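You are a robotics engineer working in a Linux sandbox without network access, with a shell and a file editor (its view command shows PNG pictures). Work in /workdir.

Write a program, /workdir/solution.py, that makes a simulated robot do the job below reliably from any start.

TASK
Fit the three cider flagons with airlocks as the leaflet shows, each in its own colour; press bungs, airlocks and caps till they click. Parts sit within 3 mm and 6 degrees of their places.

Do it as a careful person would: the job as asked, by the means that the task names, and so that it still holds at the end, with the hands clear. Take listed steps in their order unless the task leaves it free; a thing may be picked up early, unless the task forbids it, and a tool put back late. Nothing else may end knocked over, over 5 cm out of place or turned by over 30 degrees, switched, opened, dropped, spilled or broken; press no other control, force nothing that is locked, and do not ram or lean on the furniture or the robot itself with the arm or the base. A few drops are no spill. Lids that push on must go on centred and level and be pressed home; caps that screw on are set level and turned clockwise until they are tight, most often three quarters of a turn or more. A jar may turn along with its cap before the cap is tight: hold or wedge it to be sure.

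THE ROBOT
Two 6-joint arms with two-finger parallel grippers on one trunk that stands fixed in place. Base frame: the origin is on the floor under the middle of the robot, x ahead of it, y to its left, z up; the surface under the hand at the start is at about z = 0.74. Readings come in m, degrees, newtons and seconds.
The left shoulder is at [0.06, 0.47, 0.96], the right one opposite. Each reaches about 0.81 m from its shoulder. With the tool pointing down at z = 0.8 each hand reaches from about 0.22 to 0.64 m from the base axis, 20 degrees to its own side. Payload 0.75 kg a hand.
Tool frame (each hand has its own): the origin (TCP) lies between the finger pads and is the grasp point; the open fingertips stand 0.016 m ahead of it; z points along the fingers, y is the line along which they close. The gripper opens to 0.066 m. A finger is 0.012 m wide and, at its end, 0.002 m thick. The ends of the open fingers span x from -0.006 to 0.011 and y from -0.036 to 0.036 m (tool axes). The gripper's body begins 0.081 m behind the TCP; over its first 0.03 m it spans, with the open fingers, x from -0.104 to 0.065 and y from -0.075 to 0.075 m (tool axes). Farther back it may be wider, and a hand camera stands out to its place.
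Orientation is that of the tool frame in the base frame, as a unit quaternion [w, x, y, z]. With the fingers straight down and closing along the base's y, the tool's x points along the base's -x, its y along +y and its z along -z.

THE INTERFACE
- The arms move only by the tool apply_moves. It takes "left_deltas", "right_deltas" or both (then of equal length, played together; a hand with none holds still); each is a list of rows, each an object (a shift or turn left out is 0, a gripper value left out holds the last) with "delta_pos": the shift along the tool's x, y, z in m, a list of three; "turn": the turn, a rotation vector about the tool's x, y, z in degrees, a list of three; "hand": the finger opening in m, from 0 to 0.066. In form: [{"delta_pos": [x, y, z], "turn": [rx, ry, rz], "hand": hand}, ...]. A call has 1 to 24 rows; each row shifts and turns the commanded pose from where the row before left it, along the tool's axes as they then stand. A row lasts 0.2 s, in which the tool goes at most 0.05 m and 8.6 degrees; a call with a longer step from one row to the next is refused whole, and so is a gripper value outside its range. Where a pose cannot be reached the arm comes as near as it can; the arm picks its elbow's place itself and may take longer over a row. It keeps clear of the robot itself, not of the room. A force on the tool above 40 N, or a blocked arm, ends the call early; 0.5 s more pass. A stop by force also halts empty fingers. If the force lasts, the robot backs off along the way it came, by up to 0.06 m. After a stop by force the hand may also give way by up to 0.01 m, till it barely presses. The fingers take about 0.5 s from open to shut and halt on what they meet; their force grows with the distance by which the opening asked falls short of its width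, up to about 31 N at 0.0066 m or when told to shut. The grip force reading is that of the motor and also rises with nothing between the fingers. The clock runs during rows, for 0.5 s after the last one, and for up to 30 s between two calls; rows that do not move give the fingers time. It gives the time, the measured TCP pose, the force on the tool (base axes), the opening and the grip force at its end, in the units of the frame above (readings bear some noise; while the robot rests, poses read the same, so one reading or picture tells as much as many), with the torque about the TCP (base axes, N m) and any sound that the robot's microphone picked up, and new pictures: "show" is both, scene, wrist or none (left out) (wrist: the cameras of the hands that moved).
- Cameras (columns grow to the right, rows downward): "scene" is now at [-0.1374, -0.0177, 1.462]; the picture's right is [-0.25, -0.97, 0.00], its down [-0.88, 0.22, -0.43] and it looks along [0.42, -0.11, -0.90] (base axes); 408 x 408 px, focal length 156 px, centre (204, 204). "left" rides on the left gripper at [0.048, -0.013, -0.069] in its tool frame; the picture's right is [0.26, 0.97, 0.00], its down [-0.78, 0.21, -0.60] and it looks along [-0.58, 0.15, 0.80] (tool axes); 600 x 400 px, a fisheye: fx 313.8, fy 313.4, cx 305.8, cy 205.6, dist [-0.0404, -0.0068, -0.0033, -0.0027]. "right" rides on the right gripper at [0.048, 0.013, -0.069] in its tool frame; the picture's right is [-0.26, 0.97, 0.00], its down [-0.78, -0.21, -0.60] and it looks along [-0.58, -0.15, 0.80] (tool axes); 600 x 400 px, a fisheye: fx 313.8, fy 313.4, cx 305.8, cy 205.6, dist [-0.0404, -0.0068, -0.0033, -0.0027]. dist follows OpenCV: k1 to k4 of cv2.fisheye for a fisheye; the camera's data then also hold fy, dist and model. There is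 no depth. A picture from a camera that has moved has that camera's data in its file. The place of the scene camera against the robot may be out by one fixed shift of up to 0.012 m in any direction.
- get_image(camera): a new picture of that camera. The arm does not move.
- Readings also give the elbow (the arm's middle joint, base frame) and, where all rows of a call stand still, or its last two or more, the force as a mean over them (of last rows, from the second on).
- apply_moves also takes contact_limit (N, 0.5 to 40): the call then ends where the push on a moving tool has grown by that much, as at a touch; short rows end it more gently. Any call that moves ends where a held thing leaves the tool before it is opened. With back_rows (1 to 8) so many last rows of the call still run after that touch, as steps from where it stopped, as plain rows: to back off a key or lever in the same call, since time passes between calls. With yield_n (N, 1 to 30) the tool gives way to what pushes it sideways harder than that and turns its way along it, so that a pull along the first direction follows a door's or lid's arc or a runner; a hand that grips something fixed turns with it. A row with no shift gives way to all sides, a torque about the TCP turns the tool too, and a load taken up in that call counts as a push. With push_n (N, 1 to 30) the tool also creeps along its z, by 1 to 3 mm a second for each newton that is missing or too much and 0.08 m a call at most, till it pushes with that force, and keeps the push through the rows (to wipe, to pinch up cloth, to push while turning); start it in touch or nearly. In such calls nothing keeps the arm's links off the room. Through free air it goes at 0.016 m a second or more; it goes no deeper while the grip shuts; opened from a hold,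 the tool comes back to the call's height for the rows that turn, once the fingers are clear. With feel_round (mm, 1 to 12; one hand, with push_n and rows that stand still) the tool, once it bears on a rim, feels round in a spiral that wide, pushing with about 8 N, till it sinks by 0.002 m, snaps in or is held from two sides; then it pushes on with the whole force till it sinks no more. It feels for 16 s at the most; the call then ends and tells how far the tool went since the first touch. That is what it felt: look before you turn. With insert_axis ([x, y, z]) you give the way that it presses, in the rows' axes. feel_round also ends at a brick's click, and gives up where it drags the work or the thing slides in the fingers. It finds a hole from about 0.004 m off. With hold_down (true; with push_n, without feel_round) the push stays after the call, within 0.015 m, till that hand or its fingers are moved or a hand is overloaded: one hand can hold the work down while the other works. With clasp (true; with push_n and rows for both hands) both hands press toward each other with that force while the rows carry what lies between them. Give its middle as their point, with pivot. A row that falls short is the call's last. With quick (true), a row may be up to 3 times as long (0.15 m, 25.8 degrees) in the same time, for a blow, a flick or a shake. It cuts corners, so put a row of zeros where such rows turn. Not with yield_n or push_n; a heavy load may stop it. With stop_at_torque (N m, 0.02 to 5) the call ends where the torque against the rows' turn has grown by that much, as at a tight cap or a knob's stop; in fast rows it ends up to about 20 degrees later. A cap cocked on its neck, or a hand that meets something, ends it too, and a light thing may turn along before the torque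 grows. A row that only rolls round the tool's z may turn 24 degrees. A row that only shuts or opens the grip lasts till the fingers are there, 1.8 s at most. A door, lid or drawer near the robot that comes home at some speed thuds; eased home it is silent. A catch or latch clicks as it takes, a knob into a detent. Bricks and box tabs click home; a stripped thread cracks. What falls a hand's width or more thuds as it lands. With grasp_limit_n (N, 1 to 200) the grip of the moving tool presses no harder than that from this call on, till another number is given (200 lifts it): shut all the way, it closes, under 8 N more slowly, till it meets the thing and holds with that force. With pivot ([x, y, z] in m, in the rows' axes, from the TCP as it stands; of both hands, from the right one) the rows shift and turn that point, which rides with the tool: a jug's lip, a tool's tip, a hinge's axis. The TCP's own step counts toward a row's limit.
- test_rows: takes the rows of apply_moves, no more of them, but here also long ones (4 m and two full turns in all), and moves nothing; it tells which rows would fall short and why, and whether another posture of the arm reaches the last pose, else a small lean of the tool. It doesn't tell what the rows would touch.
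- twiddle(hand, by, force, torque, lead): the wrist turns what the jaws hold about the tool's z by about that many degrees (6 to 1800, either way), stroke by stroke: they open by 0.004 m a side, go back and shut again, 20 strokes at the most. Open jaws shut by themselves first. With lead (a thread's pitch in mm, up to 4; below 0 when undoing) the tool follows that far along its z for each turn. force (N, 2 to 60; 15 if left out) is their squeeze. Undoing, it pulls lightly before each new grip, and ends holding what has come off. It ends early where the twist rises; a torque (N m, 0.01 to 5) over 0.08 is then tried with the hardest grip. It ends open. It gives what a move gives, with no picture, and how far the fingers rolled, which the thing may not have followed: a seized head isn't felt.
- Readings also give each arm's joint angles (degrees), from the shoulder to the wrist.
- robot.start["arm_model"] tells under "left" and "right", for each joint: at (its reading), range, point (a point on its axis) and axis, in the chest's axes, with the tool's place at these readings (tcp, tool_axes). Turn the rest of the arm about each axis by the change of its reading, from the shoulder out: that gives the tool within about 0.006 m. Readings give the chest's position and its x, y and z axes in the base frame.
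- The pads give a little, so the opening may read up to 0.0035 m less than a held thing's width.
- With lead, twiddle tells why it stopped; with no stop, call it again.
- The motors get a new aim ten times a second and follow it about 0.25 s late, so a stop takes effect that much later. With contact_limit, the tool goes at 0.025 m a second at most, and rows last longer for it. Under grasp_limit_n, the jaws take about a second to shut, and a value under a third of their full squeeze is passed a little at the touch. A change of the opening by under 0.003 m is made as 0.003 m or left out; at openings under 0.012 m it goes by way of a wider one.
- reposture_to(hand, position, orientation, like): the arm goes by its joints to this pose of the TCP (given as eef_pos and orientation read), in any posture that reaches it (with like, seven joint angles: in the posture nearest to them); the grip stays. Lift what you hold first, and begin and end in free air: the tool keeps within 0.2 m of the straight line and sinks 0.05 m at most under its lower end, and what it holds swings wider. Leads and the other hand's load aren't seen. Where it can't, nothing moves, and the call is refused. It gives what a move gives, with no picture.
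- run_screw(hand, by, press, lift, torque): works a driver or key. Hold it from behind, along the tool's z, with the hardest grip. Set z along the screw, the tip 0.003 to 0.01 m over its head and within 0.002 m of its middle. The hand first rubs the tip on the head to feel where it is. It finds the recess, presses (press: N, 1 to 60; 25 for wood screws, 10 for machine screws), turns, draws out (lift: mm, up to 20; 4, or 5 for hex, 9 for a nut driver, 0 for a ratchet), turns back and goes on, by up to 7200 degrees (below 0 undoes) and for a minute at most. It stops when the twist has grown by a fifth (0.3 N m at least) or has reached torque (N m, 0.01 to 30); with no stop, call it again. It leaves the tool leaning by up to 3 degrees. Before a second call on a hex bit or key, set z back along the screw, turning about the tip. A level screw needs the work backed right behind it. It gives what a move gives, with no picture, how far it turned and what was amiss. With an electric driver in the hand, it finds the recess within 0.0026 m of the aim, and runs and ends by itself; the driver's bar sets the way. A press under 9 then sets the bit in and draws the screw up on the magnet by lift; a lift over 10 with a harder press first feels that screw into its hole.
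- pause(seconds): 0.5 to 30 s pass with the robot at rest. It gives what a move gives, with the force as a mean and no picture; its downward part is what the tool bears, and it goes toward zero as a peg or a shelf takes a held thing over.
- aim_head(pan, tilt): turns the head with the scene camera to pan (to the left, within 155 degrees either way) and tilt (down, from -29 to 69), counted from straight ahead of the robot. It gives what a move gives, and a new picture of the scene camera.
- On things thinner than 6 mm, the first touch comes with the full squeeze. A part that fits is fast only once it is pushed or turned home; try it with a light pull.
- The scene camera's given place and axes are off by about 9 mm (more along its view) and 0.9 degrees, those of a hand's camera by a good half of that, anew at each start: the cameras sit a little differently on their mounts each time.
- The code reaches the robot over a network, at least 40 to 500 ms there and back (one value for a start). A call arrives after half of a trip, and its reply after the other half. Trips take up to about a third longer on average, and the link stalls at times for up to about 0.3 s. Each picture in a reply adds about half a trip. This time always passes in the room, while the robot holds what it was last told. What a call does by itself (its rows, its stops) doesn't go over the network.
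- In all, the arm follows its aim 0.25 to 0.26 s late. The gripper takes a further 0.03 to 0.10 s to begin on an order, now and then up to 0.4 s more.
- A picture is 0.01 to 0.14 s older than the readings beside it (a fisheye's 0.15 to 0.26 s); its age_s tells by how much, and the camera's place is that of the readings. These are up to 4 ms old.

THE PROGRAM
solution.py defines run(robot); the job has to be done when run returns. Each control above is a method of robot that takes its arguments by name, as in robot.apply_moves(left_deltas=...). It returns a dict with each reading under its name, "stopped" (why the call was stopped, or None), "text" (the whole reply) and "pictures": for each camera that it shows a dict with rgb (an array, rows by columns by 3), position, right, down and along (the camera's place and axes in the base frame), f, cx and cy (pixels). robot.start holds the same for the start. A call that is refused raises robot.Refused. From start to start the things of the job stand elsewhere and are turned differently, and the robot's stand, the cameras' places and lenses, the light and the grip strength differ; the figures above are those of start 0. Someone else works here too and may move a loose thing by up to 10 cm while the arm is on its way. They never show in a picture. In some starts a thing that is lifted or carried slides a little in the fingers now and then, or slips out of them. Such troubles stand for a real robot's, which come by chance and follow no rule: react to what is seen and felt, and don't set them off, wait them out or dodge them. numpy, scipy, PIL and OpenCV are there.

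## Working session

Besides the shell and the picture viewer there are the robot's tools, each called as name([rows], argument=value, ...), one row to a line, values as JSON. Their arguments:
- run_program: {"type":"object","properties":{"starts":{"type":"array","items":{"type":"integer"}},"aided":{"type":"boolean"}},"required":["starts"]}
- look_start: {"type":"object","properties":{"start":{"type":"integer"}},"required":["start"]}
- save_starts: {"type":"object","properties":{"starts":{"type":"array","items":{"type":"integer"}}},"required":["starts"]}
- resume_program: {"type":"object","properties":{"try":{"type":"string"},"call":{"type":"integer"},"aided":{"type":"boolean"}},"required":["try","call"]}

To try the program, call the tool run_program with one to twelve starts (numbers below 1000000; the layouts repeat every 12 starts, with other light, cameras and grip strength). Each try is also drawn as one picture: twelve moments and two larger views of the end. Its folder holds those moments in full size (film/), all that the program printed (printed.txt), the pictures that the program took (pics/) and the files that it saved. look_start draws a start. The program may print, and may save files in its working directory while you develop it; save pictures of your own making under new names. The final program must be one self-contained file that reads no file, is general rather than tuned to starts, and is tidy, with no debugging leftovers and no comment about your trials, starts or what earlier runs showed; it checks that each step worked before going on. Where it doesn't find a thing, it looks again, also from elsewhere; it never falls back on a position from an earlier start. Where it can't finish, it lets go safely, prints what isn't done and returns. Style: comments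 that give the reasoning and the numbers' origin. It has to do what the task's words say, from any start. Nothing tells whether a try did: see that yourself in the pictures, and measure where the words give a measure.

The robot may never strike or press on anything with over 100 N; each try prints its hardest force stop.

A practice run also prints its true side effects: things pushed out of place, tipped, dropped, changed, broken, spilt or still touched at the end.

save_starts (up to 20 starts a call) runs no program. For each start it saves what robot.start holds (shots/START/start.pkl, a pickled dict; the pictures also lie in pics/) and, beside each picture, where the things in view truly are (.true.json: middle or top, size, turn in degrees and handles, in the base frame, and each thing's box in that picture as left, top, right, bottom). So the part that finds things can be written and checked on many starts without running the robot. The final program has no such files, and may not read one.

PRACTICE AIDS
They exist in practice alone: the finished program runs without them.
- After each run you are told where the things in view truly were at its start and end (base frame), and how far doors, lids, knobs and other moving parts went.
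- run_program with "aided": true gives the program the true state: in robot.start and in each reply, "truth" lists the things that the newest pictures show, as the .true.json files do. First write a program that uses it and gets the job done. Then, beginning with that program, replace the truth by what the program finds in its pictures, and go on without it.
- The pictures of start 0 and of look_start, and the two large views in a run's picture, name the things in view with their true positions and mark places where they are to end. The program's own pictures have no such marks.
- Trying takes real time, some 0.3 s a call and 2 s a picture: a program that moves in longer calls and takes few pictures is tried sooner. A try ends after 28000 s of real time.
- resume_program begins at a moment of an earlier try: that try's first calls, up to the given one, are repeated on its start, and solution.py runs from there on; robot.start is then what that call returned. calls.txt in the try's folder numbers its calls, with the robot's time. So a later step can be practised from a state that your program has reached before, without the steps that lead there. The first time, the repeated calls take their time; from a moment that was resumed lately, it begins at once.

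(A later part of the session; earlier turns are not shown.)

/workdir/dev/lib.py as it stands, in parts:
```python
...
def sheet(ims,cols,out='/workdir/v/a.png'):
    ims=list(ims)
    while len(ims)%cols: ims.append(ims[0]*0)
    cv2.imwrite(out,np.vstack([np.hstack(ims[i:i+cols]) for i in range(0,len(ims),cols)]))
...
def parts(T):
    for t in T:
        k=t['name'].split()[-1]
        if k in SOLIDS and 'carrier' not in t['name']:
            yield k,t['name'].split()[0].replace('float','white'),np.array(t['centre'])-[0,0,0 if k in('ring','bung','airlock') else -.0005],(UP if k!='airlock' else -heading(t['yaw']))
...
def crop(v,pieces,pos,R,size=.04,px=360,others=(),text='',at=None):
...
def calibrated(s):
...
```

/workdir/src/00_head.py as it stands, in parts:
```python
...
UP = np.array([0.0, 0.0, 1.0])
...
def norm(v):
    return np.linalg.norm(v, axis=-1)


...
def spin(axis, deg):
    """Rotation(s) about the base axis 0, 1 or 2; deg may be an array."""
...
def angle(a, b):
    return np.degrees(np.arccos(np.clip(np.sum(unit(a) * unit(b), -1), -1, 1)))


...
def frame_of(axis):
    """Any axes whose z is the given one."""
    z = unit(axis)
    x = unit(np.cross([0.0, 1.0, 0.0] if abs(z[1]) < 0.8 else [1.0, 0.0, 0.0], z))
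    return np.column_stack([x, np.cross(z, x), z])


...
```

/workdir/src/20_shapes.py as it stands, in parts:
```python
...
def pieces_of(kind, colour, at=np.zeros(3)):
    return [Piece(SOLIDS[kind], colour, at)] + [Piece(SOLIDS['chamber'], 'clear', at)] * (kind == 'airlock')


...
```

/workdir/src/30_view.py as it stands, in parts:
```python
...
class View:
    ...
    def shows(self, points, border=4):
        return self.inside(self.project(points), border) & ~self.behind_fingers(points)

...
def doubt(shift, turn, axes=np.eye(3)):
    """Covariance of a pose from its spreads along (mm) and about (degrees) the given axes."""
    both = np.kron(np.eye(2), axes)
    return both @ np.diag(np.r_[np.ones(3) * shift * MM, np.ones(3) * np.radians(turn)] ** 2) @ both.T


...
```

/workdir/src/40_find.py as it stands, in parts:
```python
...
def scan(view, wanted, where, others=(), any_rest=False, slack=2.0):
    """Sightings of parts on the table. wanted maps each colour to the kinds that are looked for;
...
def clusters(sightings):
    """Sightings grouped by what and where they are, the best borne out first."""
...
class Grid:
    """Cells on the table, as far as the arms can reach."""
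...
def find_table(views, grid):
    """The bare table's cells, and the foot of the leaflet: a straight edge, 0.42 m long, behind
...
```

View /workdir/v/a.png

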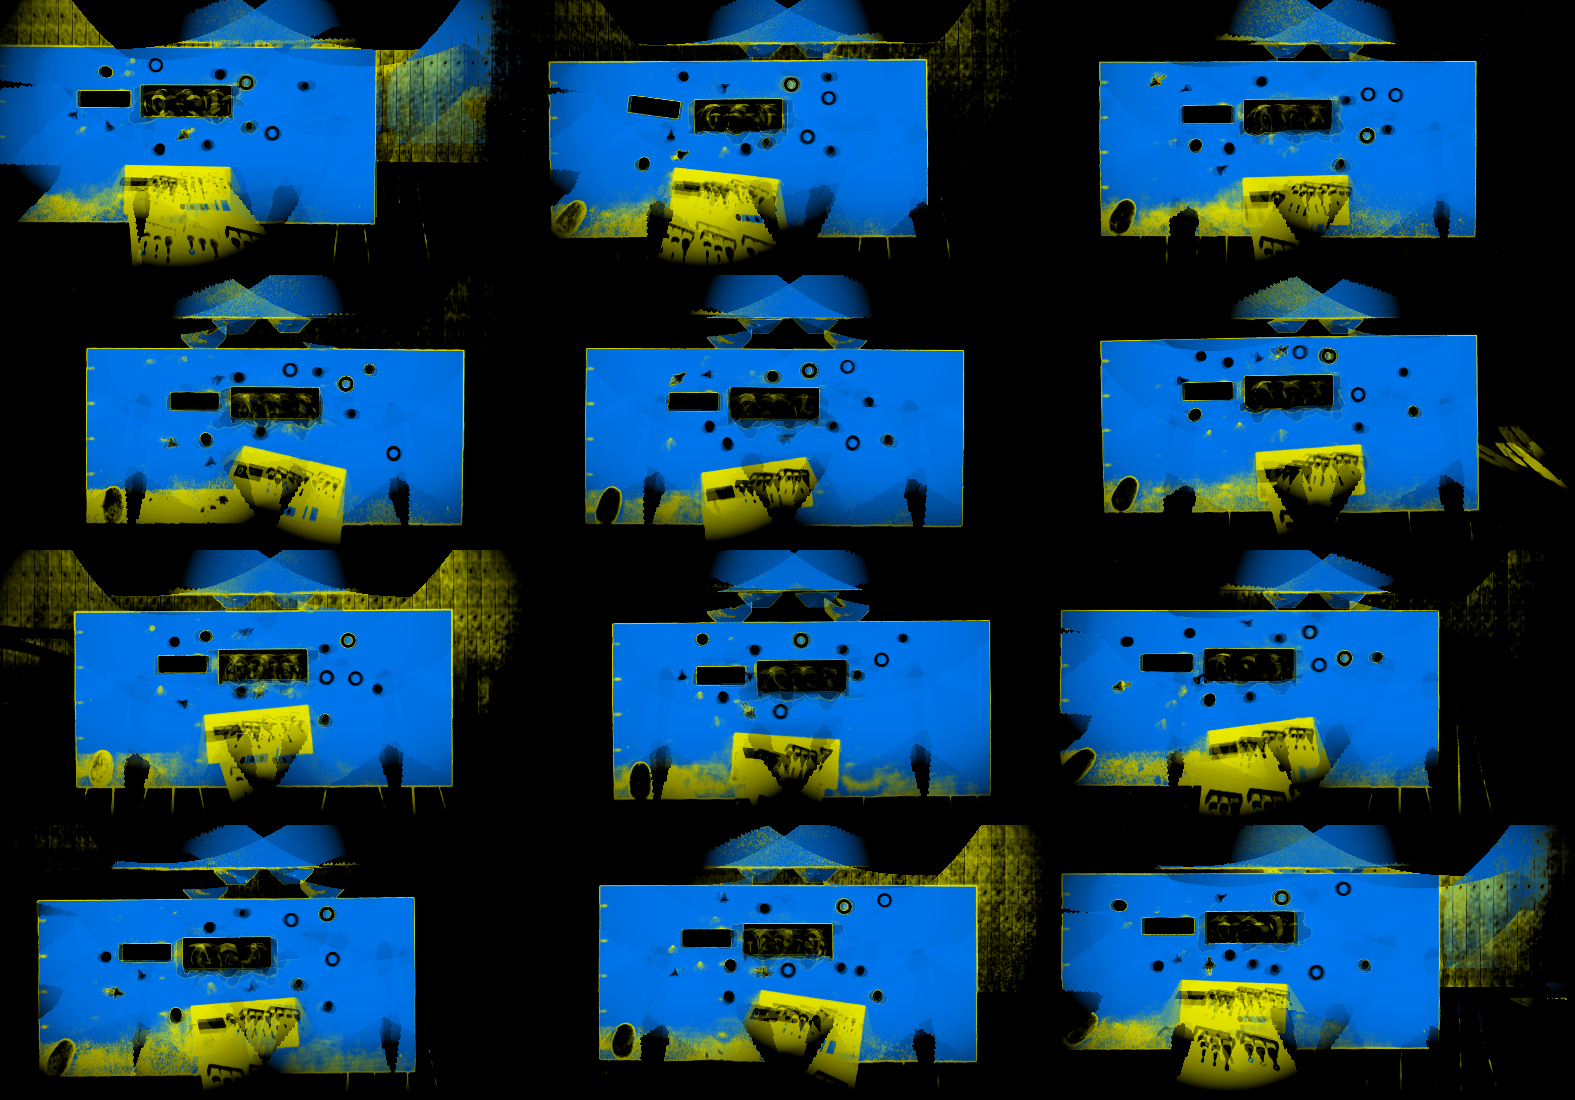

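```bash
cd /workdir; cat > dev/u5.py <<'EOF'
from lib import *
ims=[]
for s in map(int,sys.argv[2:]):
    arms,V,S,T=calibrated(s); t0=time.time(); tr={t['name']:t for t in T}; P=list(parts(T))
    c=tr['flagon carrier']['centre']; C=np.r_[c[:2],MOUTH]
    G=Grid(.004); bare,lf,paper=find_table(S,G); t0=time.time()
    def where(p):
        l=(p[:2]-lf[0])@spin(2,lf[1])[:2,:2]
        return .15<p[0]<c[0]+.45 and abs(p[1]-c[1])<.74 and not(l[0]>-.005 and abs(l[1])<.23) and not (np.abs(p-c)[:2]<[.06,.18]).all()
    body=([Piece(SOLIDS['flagon'],'brown',np.array([0,k*PITCH,0])) for k in(-1,0,1)],C,np.eye(3))
    raw=[x for v in S for x in scan(v,{**{c:('ring','bung','airlock','cap') for c in COLOURS},'white':('bell',)},where,[body])]
    txt=[]
    for g in clusters(raw):
        x=g[0]; k,cc,p,a=min(P,key=lambda t:norm(t[2]-x.pos)); good=(k,cc)==x[:2] and norm(p-x.pos)<.015
        sup=sum((y.score-.4)**2 for y in g)
        txt.append(('' if good else '!')+f"{x.colour[0]}{x.kind[:3]}{len(g)}:{x.score:.2f}/{sup:.2f}"+(f"({norm(p-x.pos)*1000:.0f}"+(f",{angle(a,x.axis):.0f}°)" if k=='airlock' else ')') if good else f'[{k},{norm(p-x.pos)*1000:.0f}]'))
        if not good and x.score>.55 or good and sup<.1: ims.append(crop(x.view,pieces_of(x.kind,x.colour),x.pos,frame_of(x.axis),.05,200,text=f'{s} '+txt[-1]))
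    print(s,'t %.0f'%(time.time()-t0),sum(t[0]!='!' for t in txt),' '.join(txt))
sheet(ims[:27],9,f'v/{sys.argv[1]}.png')
EOF
(python3 dev/u5.py a 0 1 2 3 4 5 & python3 dev/u5.py b 6 7 8 9 10 11; wait) 2>&1 | sort -n; python3 -c "
import cv2,numpy as np; cv2.imwrite('v/a.png',np.vstack([cv2.imread('v/a.png'),cv2.imread('v/b.png')]))"
```

```text
0 t 9 15 rbun6:0.90/1.23(2) gbun6:0.88/1.22(2) grin7:0.82/1.12(0) rrin6:0.82/0.97(1) gcap4:0.91/0.91(2) rcap4:0.88/0.84(3) pbun4:0.88/0.83(1) rair5:0.85/0.76(0,0°) pcap4:0.86/0.75(2) wbel4:0.85/0.59(3) gair4:0.83/0.52(2,2°) wbel4:0.86/0.51(2) wbel3:0.79/0.39(3) prin3:0.79/0.38(2) pair2:0.75/0.24(5,1°) !wbel1:0.52/0.01[airlock,21]
1 t 9 15 rrin8:0.83/1.34(1) pcap6:0.91/1.24(1) gbun6:0.87/1.08(0) grin7:0.81/1.06(1) rbun6:0.87/1.06(2) pbun4:0.88/0.80(1) wbel5:0.85/0.78(1) rcap3:0.90/0.71(2) rair4:0.84/0.70(2,90°) prin5:0.79/0.70(1) wbel4:0.84/0.66(2) gcap3:0.88/0.63(1) pair4:0.81/0.58(0,0°) gair3:0.81/0.48(1,91°) wbel4:0.79/0.39(1) !gair1:0.69/0.09[ring,12] !wbel4:0.58/0.05[airlock,28] !rair1:0.59/0.04[cap,17]
2 t 8 15 gcap5:0.89/1.16(2) pcap4:0.89/0.90(1) rbun6:0.81/0.86(1) pbun4:0.88/0.86(1) grin5:0.83/0.80(1) gair5:0.83/0.77(3,1°) rrin5:0.81/0.76(1) prin5:0.80/0.67(1) wbel6:0.77/0.66(2) rcap3:0.87/0.63(1) gbun3:0.86/0.59(2) rair3:0.84/0.44(2,1°) pair3:0.81/0.38(2,0°) wbel2:0.83/0.29(3) wbel4:0.70/0.16(0) !rrin1:0.80/0.16[cap,11] !gair1:0.61/0.04[cap,13] !wbel1:0.50/0.01[airlock,23] !wbel1:0.45/0.00[airlock,17]
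3 t 9 15 pcap7:0.88/1.38(2) rcap6:0.87/1.18(3) pbun4:0.88/0.81(1) wbel4:0.84/0.66(3) rbun4:0.86/0.66(3) gbun4:0.81/0.63(1) wbel4:0.82/0.61(3) prin4:0.81/0.61(2) gcap4:0.82/0.56(2) grin4:0.77/0.52(3) pair6:0.78/0.51(2,1°) rrin4:0.80/0.50(2) rair4:0.77/0.45(3,0°) gair4:0.77/0.35(2,0°) wbel1:0.71/0.10(1) !gair1:0.59/0.03[airlock,29] !gair1:0.47/0.00[bung,15] !wbel1:0.46/0.00[airlock,12]
4 t 9 15 rcap8:0.87/1.54(1) gcap6:0.88/1.26(3) grin8:0.84/1.25(1) pcap6:0.91/1.22(4) rrin7:0.81/1.08(1) gbun6:0.88/1.06(2) rbun5:0.85/0.94(3) pbun4:0.88/0.89(2) gair4:0.86/0.73(3,1°) wbel5:0.80/0.62(5) rair4:0.84/0.59(4,0°) prin4:0.79/0.58(2) wbel3:0.85/0.53(3) pair5:0.80/0.48(2,2°) wbel4:0.83/0.47(2) !pair1:0.71/0.10[bung,18] !pair1:0.50/0.01[cap,11]
5 t 7 15 rcap5:0.90/1.14(2) rbun6:0.83/0.96(3) pbun5:0.89/0.95(2) gbun5:0.87/0.90(4) gcap4:0.89/0.89(2) rrin6:0.79/0.83(3) prin6:0.81/0.80(2) wbel4:0.85/0.65(4) grin4:0.81/0.61(2) pcap3:0.88/0.57(3) wbel4:0.81/0.57(2) gair4:0.80/0.54(2,1°) wbel5:0.79/0.53(3) pair4:0.82/0.52(2,1°) rair4:0.80/0.34(4,0°) !wbel2:0.50/0.01[airlock,25] !wbel1:0.45/0.00[airlock,22]
6 t 10 15 rbun6:0.83/0.97(2) rcap4:0.89/0.93(3) pbun5:0.86/0.87(1) grin6:0.81/0.85(2) pcap6:0.83/0.83(2) rrin5:0.83/0.78(1) gbun4:0.87/0.77(2) gcap4:0.88/0.76(3) wbel6:0.83/0.74(2) gair5:0.80/0.72(3,1°) prin5:0.81/0.67(1) pair4:0.79/0.53(2,0°) wbel3:0.85/0.49(2) rair4:0.75/0.33(3,1°) wbel3:0.72/0.20(1) !rair2:0.76/0.13[bung,16] !wbel1:0.53/0.02[airlock,19] !wbel2:0.46/0.01[airlock,18] !wbel1:0.48/0.01[airlock,23]
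7 t 8 15 rrin8:0.83/1.19(1) gcap6:0.87/1.14(3) gbun5:0.87/0.97(1) pcap4:0.90/0.93(2) rcap4:0.88/0.88(4) pbun4:0.85/0.74(2) pair4:0.84/0.68(4,0°) rbun4:0.85/0.66(3) wbel4:0.85/0.64(4) prin6:0.79/0.61(2) wbel5:0.80/0.57(4) grin4:0.79/0.55(3) wbel3:0.82/0.36(2) rair3:0.72/0.23(3,0°) gair2:0.69/0.10(2,1°) !wbel1:0.55/0.02[airlock,26] !gair1:0.54/0.02[airlock,38] !wbel1:0.46/0.00[airlock,24]
8 t 8 15 grin8:0.83/1.25(0) pbun6:0.87/1.13(3) prin7:0.81/0.97(1) rrin6:0.82/0.97(3) rcap4:0.89/0.86(3) gcap4:0.89/0.81(2) gbun4:0.85/0.77(1) rbun4:0.86/0.76(4) pcap3:0.91/0.68(3) wbel4:0.83/0.61(4) wbel3:0.86/0.50(4) wbel4:0.79/0.47(5) pair3:0.79/0.39(1,1°) gair2:0.64/0.11(4,85°) rair2:0.59/0.07(6,4°) !wbel1:0.49/0.01[airlock,19]
9 t 8 15 gbun6:0.88/1.24(1) pbun5:0.89/1.06(0) grin7:0.82/1.04(1) rbun6:0.83/1.03(1) rcap5:0.86/0.98(2) prin6:0.83/0.95(1) gcap4:0.90/0.94(2) wbel6:0.80/0.75(2) wbel4:0.90/0.70(1) pcap3:0.90/0.63(1) rrin4:0.81/0.61(2) wbel3:0.87/0.57(1) rair4:0.84/0.55(4,1°) gair3:0.84/0.54(2,1°) pair3:0.78/0.29(1,0°) !wbel1:0.52/0.01[airlock,24] !pair1:0.50/0.01[ring,22]
10 t 8 15 gcap6:0.87/1.20(4) rcap5:0.88/1.04(4) rbun5:0.84/0.92(4) wbel5:0.86/0.86(4) gbun5:0.84/0.82(3) prin6:0.78/0.79(2) pcap4:0.87/0.74(2) wbel5:0.85/0.71(4) pbun4:0.86/0.68(2) rair5:0.84/0.67(3,0°) rrin4:0.82/0.66(2) wbel4:0.84/0.64(5) pair4:0.83/0.60(3,0°) grin3:0.79/0.40(3) gair3:0.76/0.29(5,0°) !gair1:0.46/0.00[airlock,27]
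11 t 7 15 rbun6:0.88/1.25(2) pbun6:0.88/1.18(1) gbun6:0.90/1.18(2) rair5:0.86/0.95(0,1°) prin6:0.82/0.95(2) gcap4:0.90/0.90(4) pcap4:0.84/0.76(1) grin5:0.81/0.76(1) rrin4:0.81/0.65(1) rcap3:0.87/0.64(3) wbel4:0.80/0.58(2) wbel4:0.81/0.55(3) pair3:0.83/0.52(1,1°) wbel4:0.76/0.40(2) gair2:0.75/0.23(2,1°) !wbel1:0.49/0.01[airlock,22]
```

View /workdir/v/a.png

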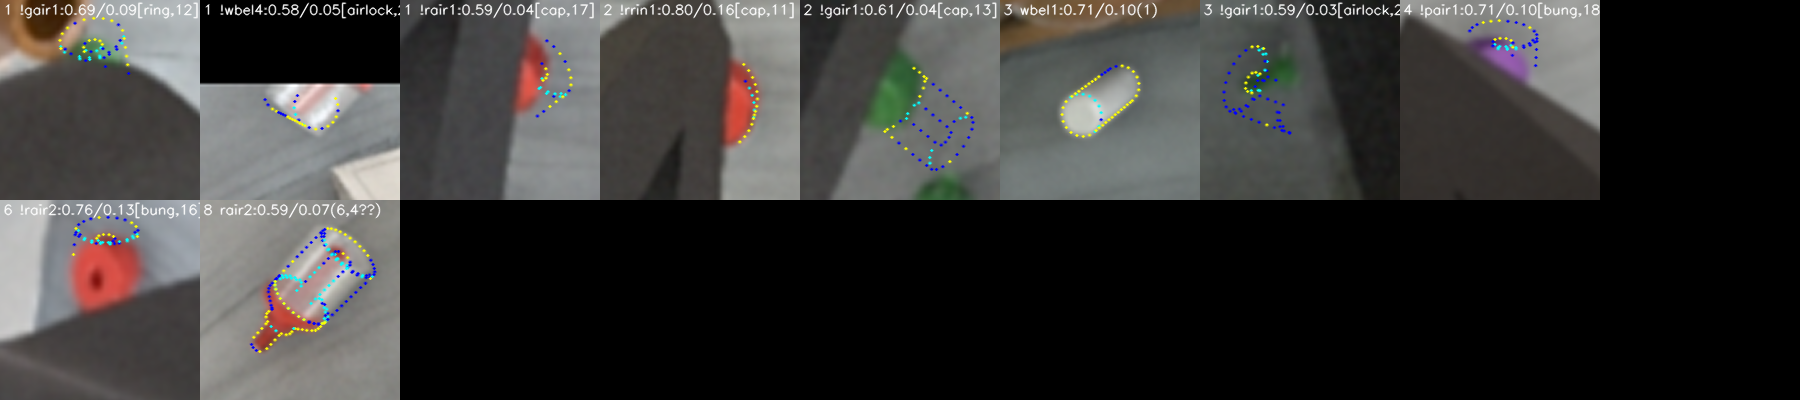

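```bash
cd /workdir; cat > dev/u6.py <<'EOF'
from lib import *
ims={}; fl=[]
for s in (1,4,5,9,10):
    arms,V,S,T=calibrated(s); tr={t['name']:t for t in T}; P=list(parts(T))
    c=tr['flagon carrier']['centre']; C=np.r_[c[:2],MOUTH]
    row=[Piece(SOLIDS['flagon'],'brown',np.array([0,k*PITCH,0])) for k in(-1,0,1)]
    for v in V:
        if v in S or v.i==0: continue
        for k,cc,p,a in P:
            if norm(p-v.eye)<.19 and v.shows(p,40) and len(ims.setdefault(k,[]))<2 and not any(x[0]==s for x in ims[k]):
                f=fit(v,pieces_of(k,cc),p,frame_of(a),doubt(6,[1,1,10]),(14,10,6,4,2,2))
                ims[k].append((s,crop(v,pieces_of(k,cc),f.pos,f.R,.042 if k=='airlock' else .032,text=f'{s} {(f.pos-p)*1000} q{f.quality:.2f}')))
        m=min((C+x.at for x in row),key=lambda m:norm(m-v.eye))
        if norm(m-v.eye)<.16 and v.shows(m,50) and not any(x[0]==s for x in fl):
            f=fit(v,row,C,spin(2,tr['flagon carrier']['yaw']+90),doubt(5,1),(14,10,6,4,2,2))
            fl.append((s,crop(v,row,f.pos,f.R,.07,text=f'{s} {(f.pos-C)*1000} q{f.quality:.2f}',at=m-.025*UP)))
sheet([x[1] for k in ims for x in ims[k]]+[x[1] for x in fl],5)
EOF
python3 dev/u6.py
```

```text
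(no output)
```

View /workdir/v/a.png

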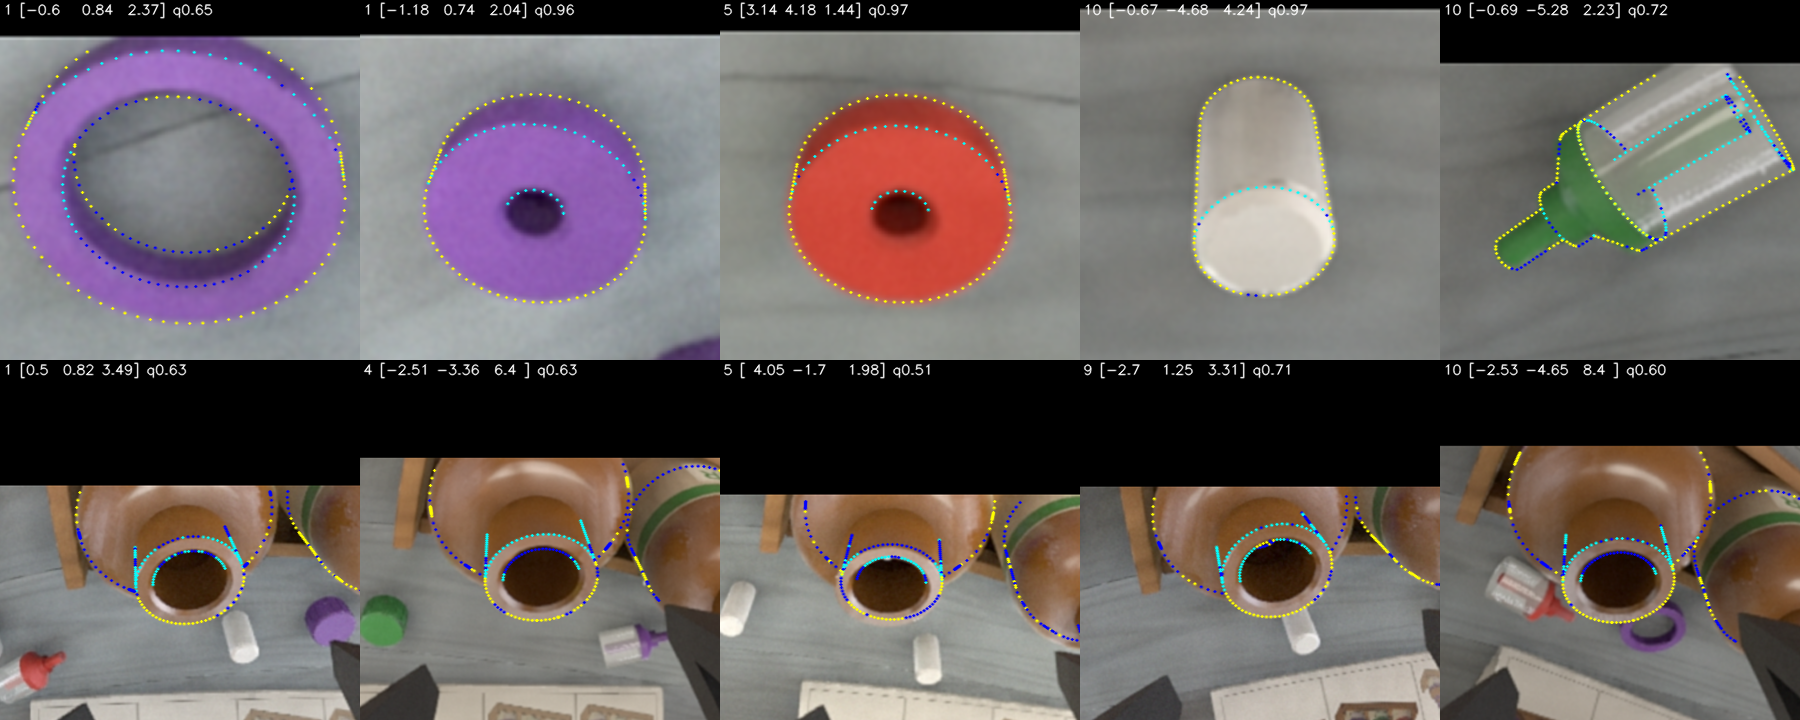

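```bash
cd /workdir; cat > dev/u7.py <<'EOF'
from lib import *
fl=[]
for s in (0,1,2,3,5,7,9,10):
    arms,V,S,T=calibrated(s); tr={t['name']:t for t in T}
    c=tr['flagon carrier']['centre']; C=np.r_[c[:2],MOUTH]
    L=[(norm(m-v.eye),i,m) for i,v in enumerate(V) for m in [C+[0,k*PITCH,0] for k in(-1,0,1)] if v.shows(m,40) and v not in S]
    L.sort(key=lambda x:x[0]); d,i,m=L[0]; fl.append(crop(V[i],None,m-.008*UP,None,.03,440,text=f'{s} {d:.3f}'))
sheet(fl,4)
EOF
python3 dev/u7.py
```

```text
(no output)
```

View /workdir/v/a.png

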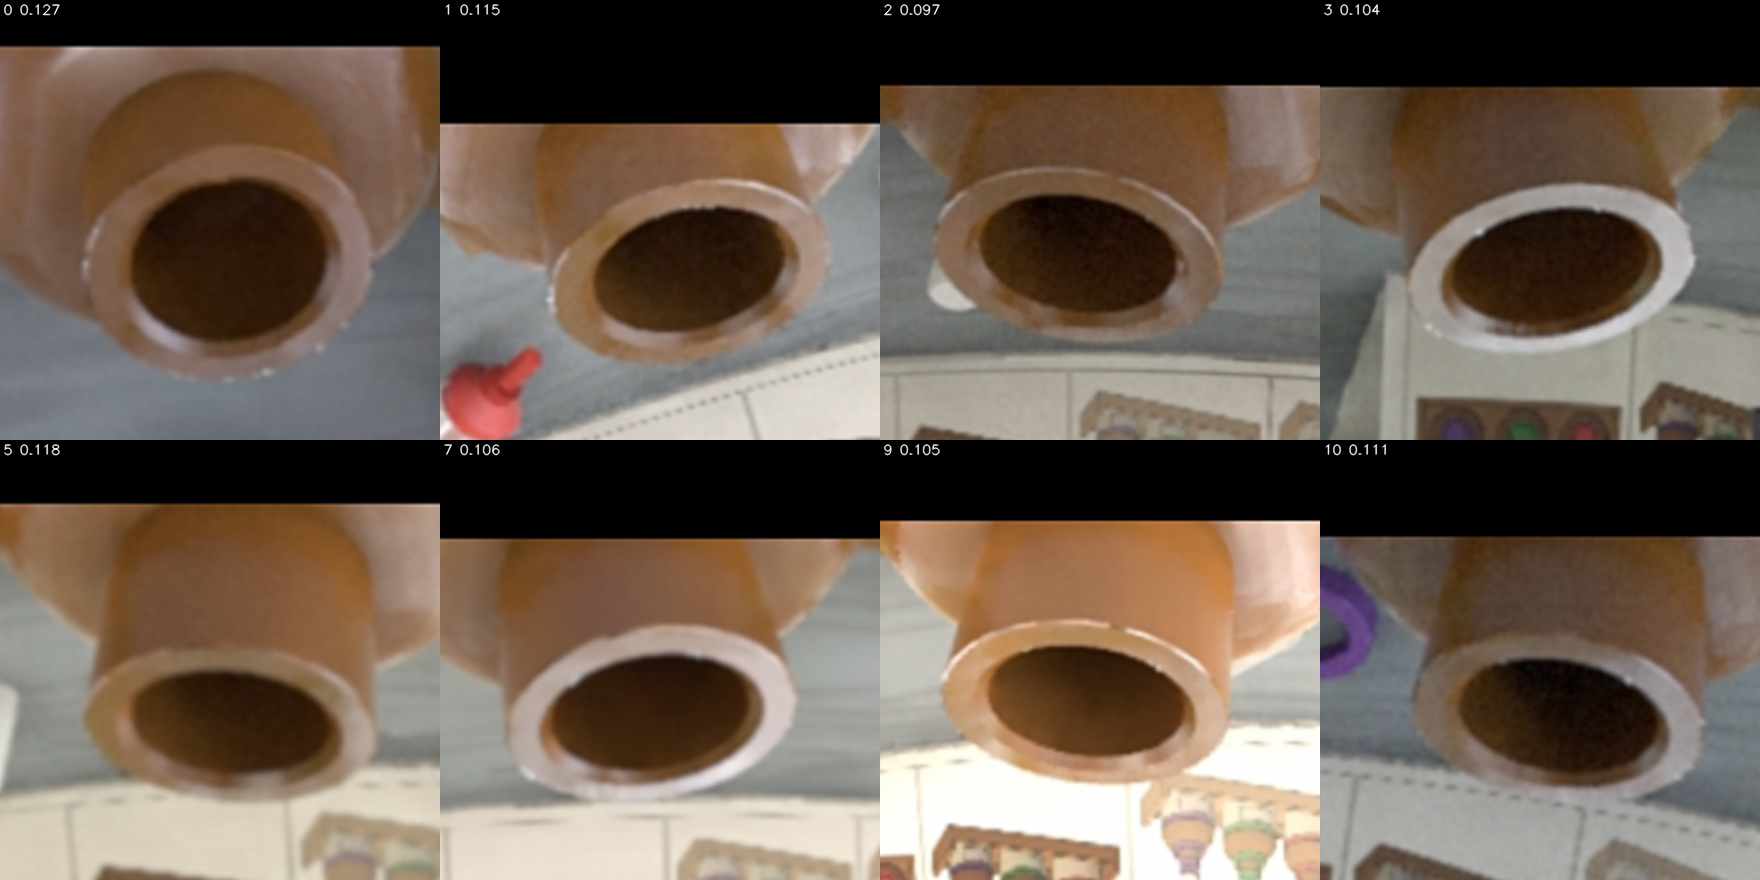

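```bash
cd /workdir; ls; ls src dev runs; wc -l src/*.py dev/*.py; cat src/00_head.py src/10_arm.py
```

```text
dev
pics
runs
shots
solution.py
src
start0
v
dev:
base0.py
cal0.pkl
cal1.pkl
cal10.pkl
cal11.pkl
cal2.pkl
cal3.pkl
cal4.pkl
cal5.pkl
cal6.pkl
cal7.pkl
cal8.pkl
cal9.pkl
d0.pkl
d1.pkl
d10.pkl
d11.pkl
d2.pkl
d3.pkl
d4.pkl
d5.pkl
d6.pkl
d7.pkl
d8.pkl
d9.pkl
data.py
layouts.pkl
lib.py
mounts.pkl
mounts2.pkl
plot.py
pnp0.pkl
pnp1.pkl
pnp10.pkl
pnp11.pkl
pnp2.pkl
pnp3.pkl
pnp4.pkl
pnp5.pkl
pnp6.pkl
pnp7.pkl
pnp8.pkl
pnp9.pkl
sheet.py
t1.py
t2.py
t3.py
t4.py
t5.py
t6.py
t7.py
u1.py
u2.py
u3.py
u4.py
u5.py
u6.py
u7.py
vis0.py
x0.py

runs:
002_start0
003_start0
004_start0
005_start0
006_start0
007_start12
008_start0
008_start1
008_start10
008_start11
008_start2
008_start3
008_start4
008_start5
008_start6
008_start7
008_start8
008_start9
009_start0
010_start0
011_start0
012_start0
013_start0
014_start0
015_start0
016_start0
017_start0
018_start0

src:
00_head.py
10_arm.py
20_shapes.py
30_view.py
40_find.py
   73 src/00_head.py
  153 src/10_arm.py
   92 src/20_shapes.py
  191 src/30_view.py
  235 src/40_find.py
   89 dev/base0.py
   15 dev/data.py
   41 dev/lib.py
   13 dev/plot.py
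   11 dev/sheet.py
   34 dev/t1.py
   41 dev/t2.py
   79 dev/t3.py
   49 dev/t4.py
   35 dev/t5.py
   22 dev/t6.py
   19 dev/t7.py
   11 dev/u1.py
    9 dev/u2.py
   17 dev/u3.py
   11 dev/u4.py
   19 dev/u5.py
   17 dev/u6.py
    8 dev/u7.py
  135 dev/vis0.py
   61 dev/x0.py
 1480 total
import itertools
from collections import namedtuple

import cv2
import numpy as np
from scipy.spatial import ConvexHull
from scipy.spatial.transform import Rotation

MM = 0.001
UP = np.array([0.0, 0.0, 1.0])
TABLE = 0.74


def unit(v):
    return v / np.maximum(np.linalg.norm(v, axis=-1, keepdims=True), 1e-12)


def norm(v):
    return np.linalg.norm(v, axis=-1)


def ramp(x, zero, one):
    return np.clip((x - zero) / (one - zero), 0, 1)


def wrap(deg):
    return (deg + 180.0) % 360.0 - 180.0


def spin(axis, deg):
    """Rotation(s) about the base axis 0, 1 or 2; deg may be an array."""
    a = np.radians(np.asarray(deg, float))
    i, j = (axis + 1) % 3, (axis + 2) % 3
    R = np.zeros(a.shape + (3, 3))
    R[..., axis, axis] = 1
    R[..., i, i] = R[..., j, j] = np.cos(a)
    R[..., j, i] = np.sin(a)
    R[..., i, j] = -np.sin(a)
    return R


def turn_by(rotvec):
    return Rotation.from_rotvec(rotvec).as_matrix()


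def turn_of(R):
    return Rotation.from_matrix(R).as_rotvec()


def angle(a, b):
    return np.degrees(np.arccos(np.clip(np.sum(unit(a) * unit(b), -1), -1, 1)))


def heading(deg):
    return spin(2, deg)[..., 0]


def bearing(v):
    return np.degrees(np.arctan2(v[..., 1], v[..., 0]))


def frame_of(axis):
    """Any axes whose z is the given one."""
    z = unit(axis)
    x = unit(np.cross([0.0, 1.0, 0.0] if abs(z[1]) < 0.8 else [1.0, 0.0, 0.0], z))
    return np.column_stack([x, np.cross(z, x), z])


def attitude(yaw, lean):
    """Tool axes with a level closing line: fingers down, then leaning toward the heading yaw.
    With a positive lean the hand camera is on the under side."""
    return spin(2, yaw) @ spin(1, -np.asarray(lean, float)) @ np.diag([-1.0, 1.0, -1.0])


# ---------------------------------------------------------------- the arms
# Link lengths as robot.start["arm_model"] gives them.
UPPER = np.array([0.06, 0.0, 0.3])
FORE, HAND = 0.3, 0.1997
LOW = np.array([-170, -100, 22, -170, -102, -172])
HIGH = np.array([170, 67, 170, 170, 123, 172])


def links(shoulder, q):
    """Elbow, wrist, TCP, tool axes and the six joint axes for joint angles q (..., 6)."""
    R1 = spin(2, q[..., 0])
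    R2 = R1 @ spin(1, q[..., 1])
    R3 = R2 @ spin(1, q[..., 2] - 90)
    R4 = R3 @ spin(0, q[..., 3])
    R5 = R4 @ spin(1, q[..., 4])
    R6 = R5 @ spin(0, q[..., 5])
    elbow = shoulder + R2 @ UPPER
    wrist = elbow + FORE * R3[..., 0]
    axes = np.stack([R1[..., 2], R1[..., 1], R1[..., 1], R3[..., 0], R4[..., 1], R5[..., 0]], -2)
    return elbow, wrist, wrist + HAND * R6[..., 0], R6 @ spin(1, 90), axes


def joints_for(shoulder, p, R, flip=1):
    """Closed-form inverse of links, elbow up; NaN where the wrist is out of reach."""
    w = p - HAND * R[..., 2] - shoulder
    d, upper = norm(w), norm(UPPER)
    crook = np.degrees(np.arctan2(UPPER[0], UPPER[2]))
    with np.errstate(invalid='ignore'):
        rise = np.arctan2(w[..., 2], norm(w[..., :2])) + np.arccos((upper**2 + d * d - FORE**2) / (2 * upper * d))
        bend = np.pi - np.arccos((upper**2 + FORE**2 - d * d) / (2 * upper * FORE))
    q1, q2, q3 = bearing(w), 90 - np.degrees(rise) - crook, np.degrees(bend) + crook
    M = np.swapaxes(spin(2, q1) @ spin(1, q2 + q3 - 90), -1, -2) @ R @ spin(1, -90)
    wrist = [np.arctan2(flip * M[..., 1, 0], -flip * M[..., 2, 0]), flip * np.arccos(np.clip(M[..., 0, 0], -1, 1)),
             np.arctan2(flip * M[..., 0, 1], flip * M[..., 0, 2])]
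    return np.stack([q1, q2, q3] + [np.degrees(a) for a in wrist], -1)


class Arm:
    """One arm, steered by its joints: the rows are differences along a joint path."""

    def __init__(self, link, name):
        self.link, self.name = link, name
        self.side = 1 if name == 'right' else -1
        self.shoulder = np.array([0.06, -0.47 * self.side, 0.96])
        self.error = np.zeros(12)   # joint zeros (rad), then shift (m) and turn (rad) of the stand
        camera, (tcp, R) = link.state['pictures'][name], self.pose()
        self.lens = R.T @ (camera['position'] - tcp)
        self.lens_axes = turn_by(turn_of(R.T @ np.column_stack([camera[k] for k in ('right', 'down', 'along')])))
        self.aim, self.adrift = self.q, True
        self.slack = np.zeros((2, 6))

    def read(self, what):
        return self.link.state[self.name + '_' + what]

    @property
    def q(self):
        """The joint readings (steps of 0.1 degrees), sharpened by the finer TCP reading."""
        a = self.read('joint angles')
        q = np.array([self.side * a[0], a[1], a[3], self.side * a[4], a[5], self.side * a[6]], float)
        J = self.jacobian(q)[:3]
        miss = np.array(self.read('eef_pos')) - links(self.shoulder, q)[2]
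        return q + np.degrees(J.T @ np.linalg.solve(J @ J.T + 0.03**2 * np.eye(3), miss))

    def jacobian(self, q, point=None):
        elbow, wrist, tcp, _, axes = links(self.shoulder, q)
        centres = np.array([self.shoulder, self.shoulder, elbow, wrist, wrist, wrist])
        return np.vstack([np.cross(axes, (tcp if point is None else point) - centres).T, axes.T])

    def frame(self, q=None):
        """Elbow, wrist, TCP and tool axes where they truly are, by the calibration."""
        q = self.q if q is None else q
        elbow, wrist, tcp, R, _ = links(np.zeros(3), q + np.degrees(self.error[:6]))
        B, at = turn_by(self.error[9:]), self.shoulder + self.error[6:9]
        return elbow @ B.T + at, wrist @ B.T + at, tcp @ B.T + at, B @ R

    def pose(self, q=None):
        return self.frame(q)[2:]

    def solve(self, p, R, flip=1):
        B, at = turn_by(self.error[9:]), self.shoulder + self.error[6:9]
        return joints_for(np.zeros(3), (p - at) @ B, B.T @ R, flip) - np.degrees(self.error[:6])

    def lag(self, q):
        """Reading minus aim at rest, after a joint has gone forward (row 0) or back (row 1).
        Friction holds each joint within this band; the shoulder's widens with the reach."""
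        reach = norm(links(self.shoulder, q)[1][:2] - self.shoulder[:2])
        return np.array([[-0.15, 0.1, -0.15, -0.15, -0.05, -0.2],
                         [0.15, 0.8 + 3.6 * reach, 0.75, 0.15, 0.5, 0.2]]) + self.slack

    def rows(self, path, stride=0.04):
        rows = []
        for goal in path:
            start = self.aim
            tcp, R = links(self.shoulder, np.linspace(start, goal, 9))[2:4]
            swing = np.degrees(norm(turn_of(np.swapaxes(R[:-1], 1, 2) @ R[1:]))).max()
            count = int(8 * max(norm(np.diff(tcp, axis=0)).max() / stride, swing / 7.5,
                                np.abs(goal - start).max() / 8 / 9)) + 1
            tcp, R = links(self.shoulder, np.linspace(start, goal, count + 1))[2:4]
            for i in range(count):
                rows.append({'delta_pos': (R[i].T @ (tcp[i + 1] - tcp[i])).tolist(),
                             'turn': np.degrees(turn_of(R[i].T @ R[i + 1])).tolist()})
            self.aim = np.array(goal, float)
        return rows

    def play(self, rows, **options):
        for i in range(0, len(rows), 24):
            reply = self.link.call('apply_moves', **{self.name + '_deltas': rows[i:i + 24]}, **options)
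            if reply['stopped']:
                self.aim, self.adrift = self.q, True
                break
        return reply

    def reposture(self, q):
        tcp, R = links(self.shoulder, q)[2:4]
        x, y, z, w = Rotation.from_matrix(R).as_quat().tolist()
        like = [self.side * q[0], q[1], 0, q[2], self.side * q[3], q[4], self.side * q[5]]
        self.link.call('reposture_to', hand=self.name, position=tcp.tolist(), orientation=[w, x, y, z],
                       like=[float(a) for a in like])
        self.aim, self.adrift = np.array(q, float), False

    def follow(self, path, stride=0.04, **options):
        """Go through these joint readings. A moving joint's aim leads by its friction; a joint
        that is to stay is aimed at the middle of its band, where the aim's jitter can't stir it."""
        at, aims = self.q, []
        for goal in path:
            band = self.lag(goal)
            way = np.where(np.abs(goal - at) > 0.05, np.sign(goal - at), 0)
            aims.append(goal - band.mean(0) - way * (band[0] - band[1]) / 2)
            at = np.where(way != 0, goal, at)
        reply = self.play(self.rows(aims, stride) + [{}], **options)
        miss = np.clip(self.q - at, -1, 1)
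        if self.adrift:
            self.slack += 0.0
        elif np.abs(miss).max() < 1:
            self.slack += 0.15 * miss * np.array([way > 0, way < 0])
        return reply

    def grip(self, width, **options):
        self.play([{'hand': float(width)}, {}], **options)
        return self.read('width')


class Link:
    def __init__(self, robot):
        self.robot, self.state = robot, robot.start

    def call(self, name, **arguments):
        reply = getattr(self.robot, name)(**arguments)
        if 'clock' in reply:
            self.state = reply
        return reply
```

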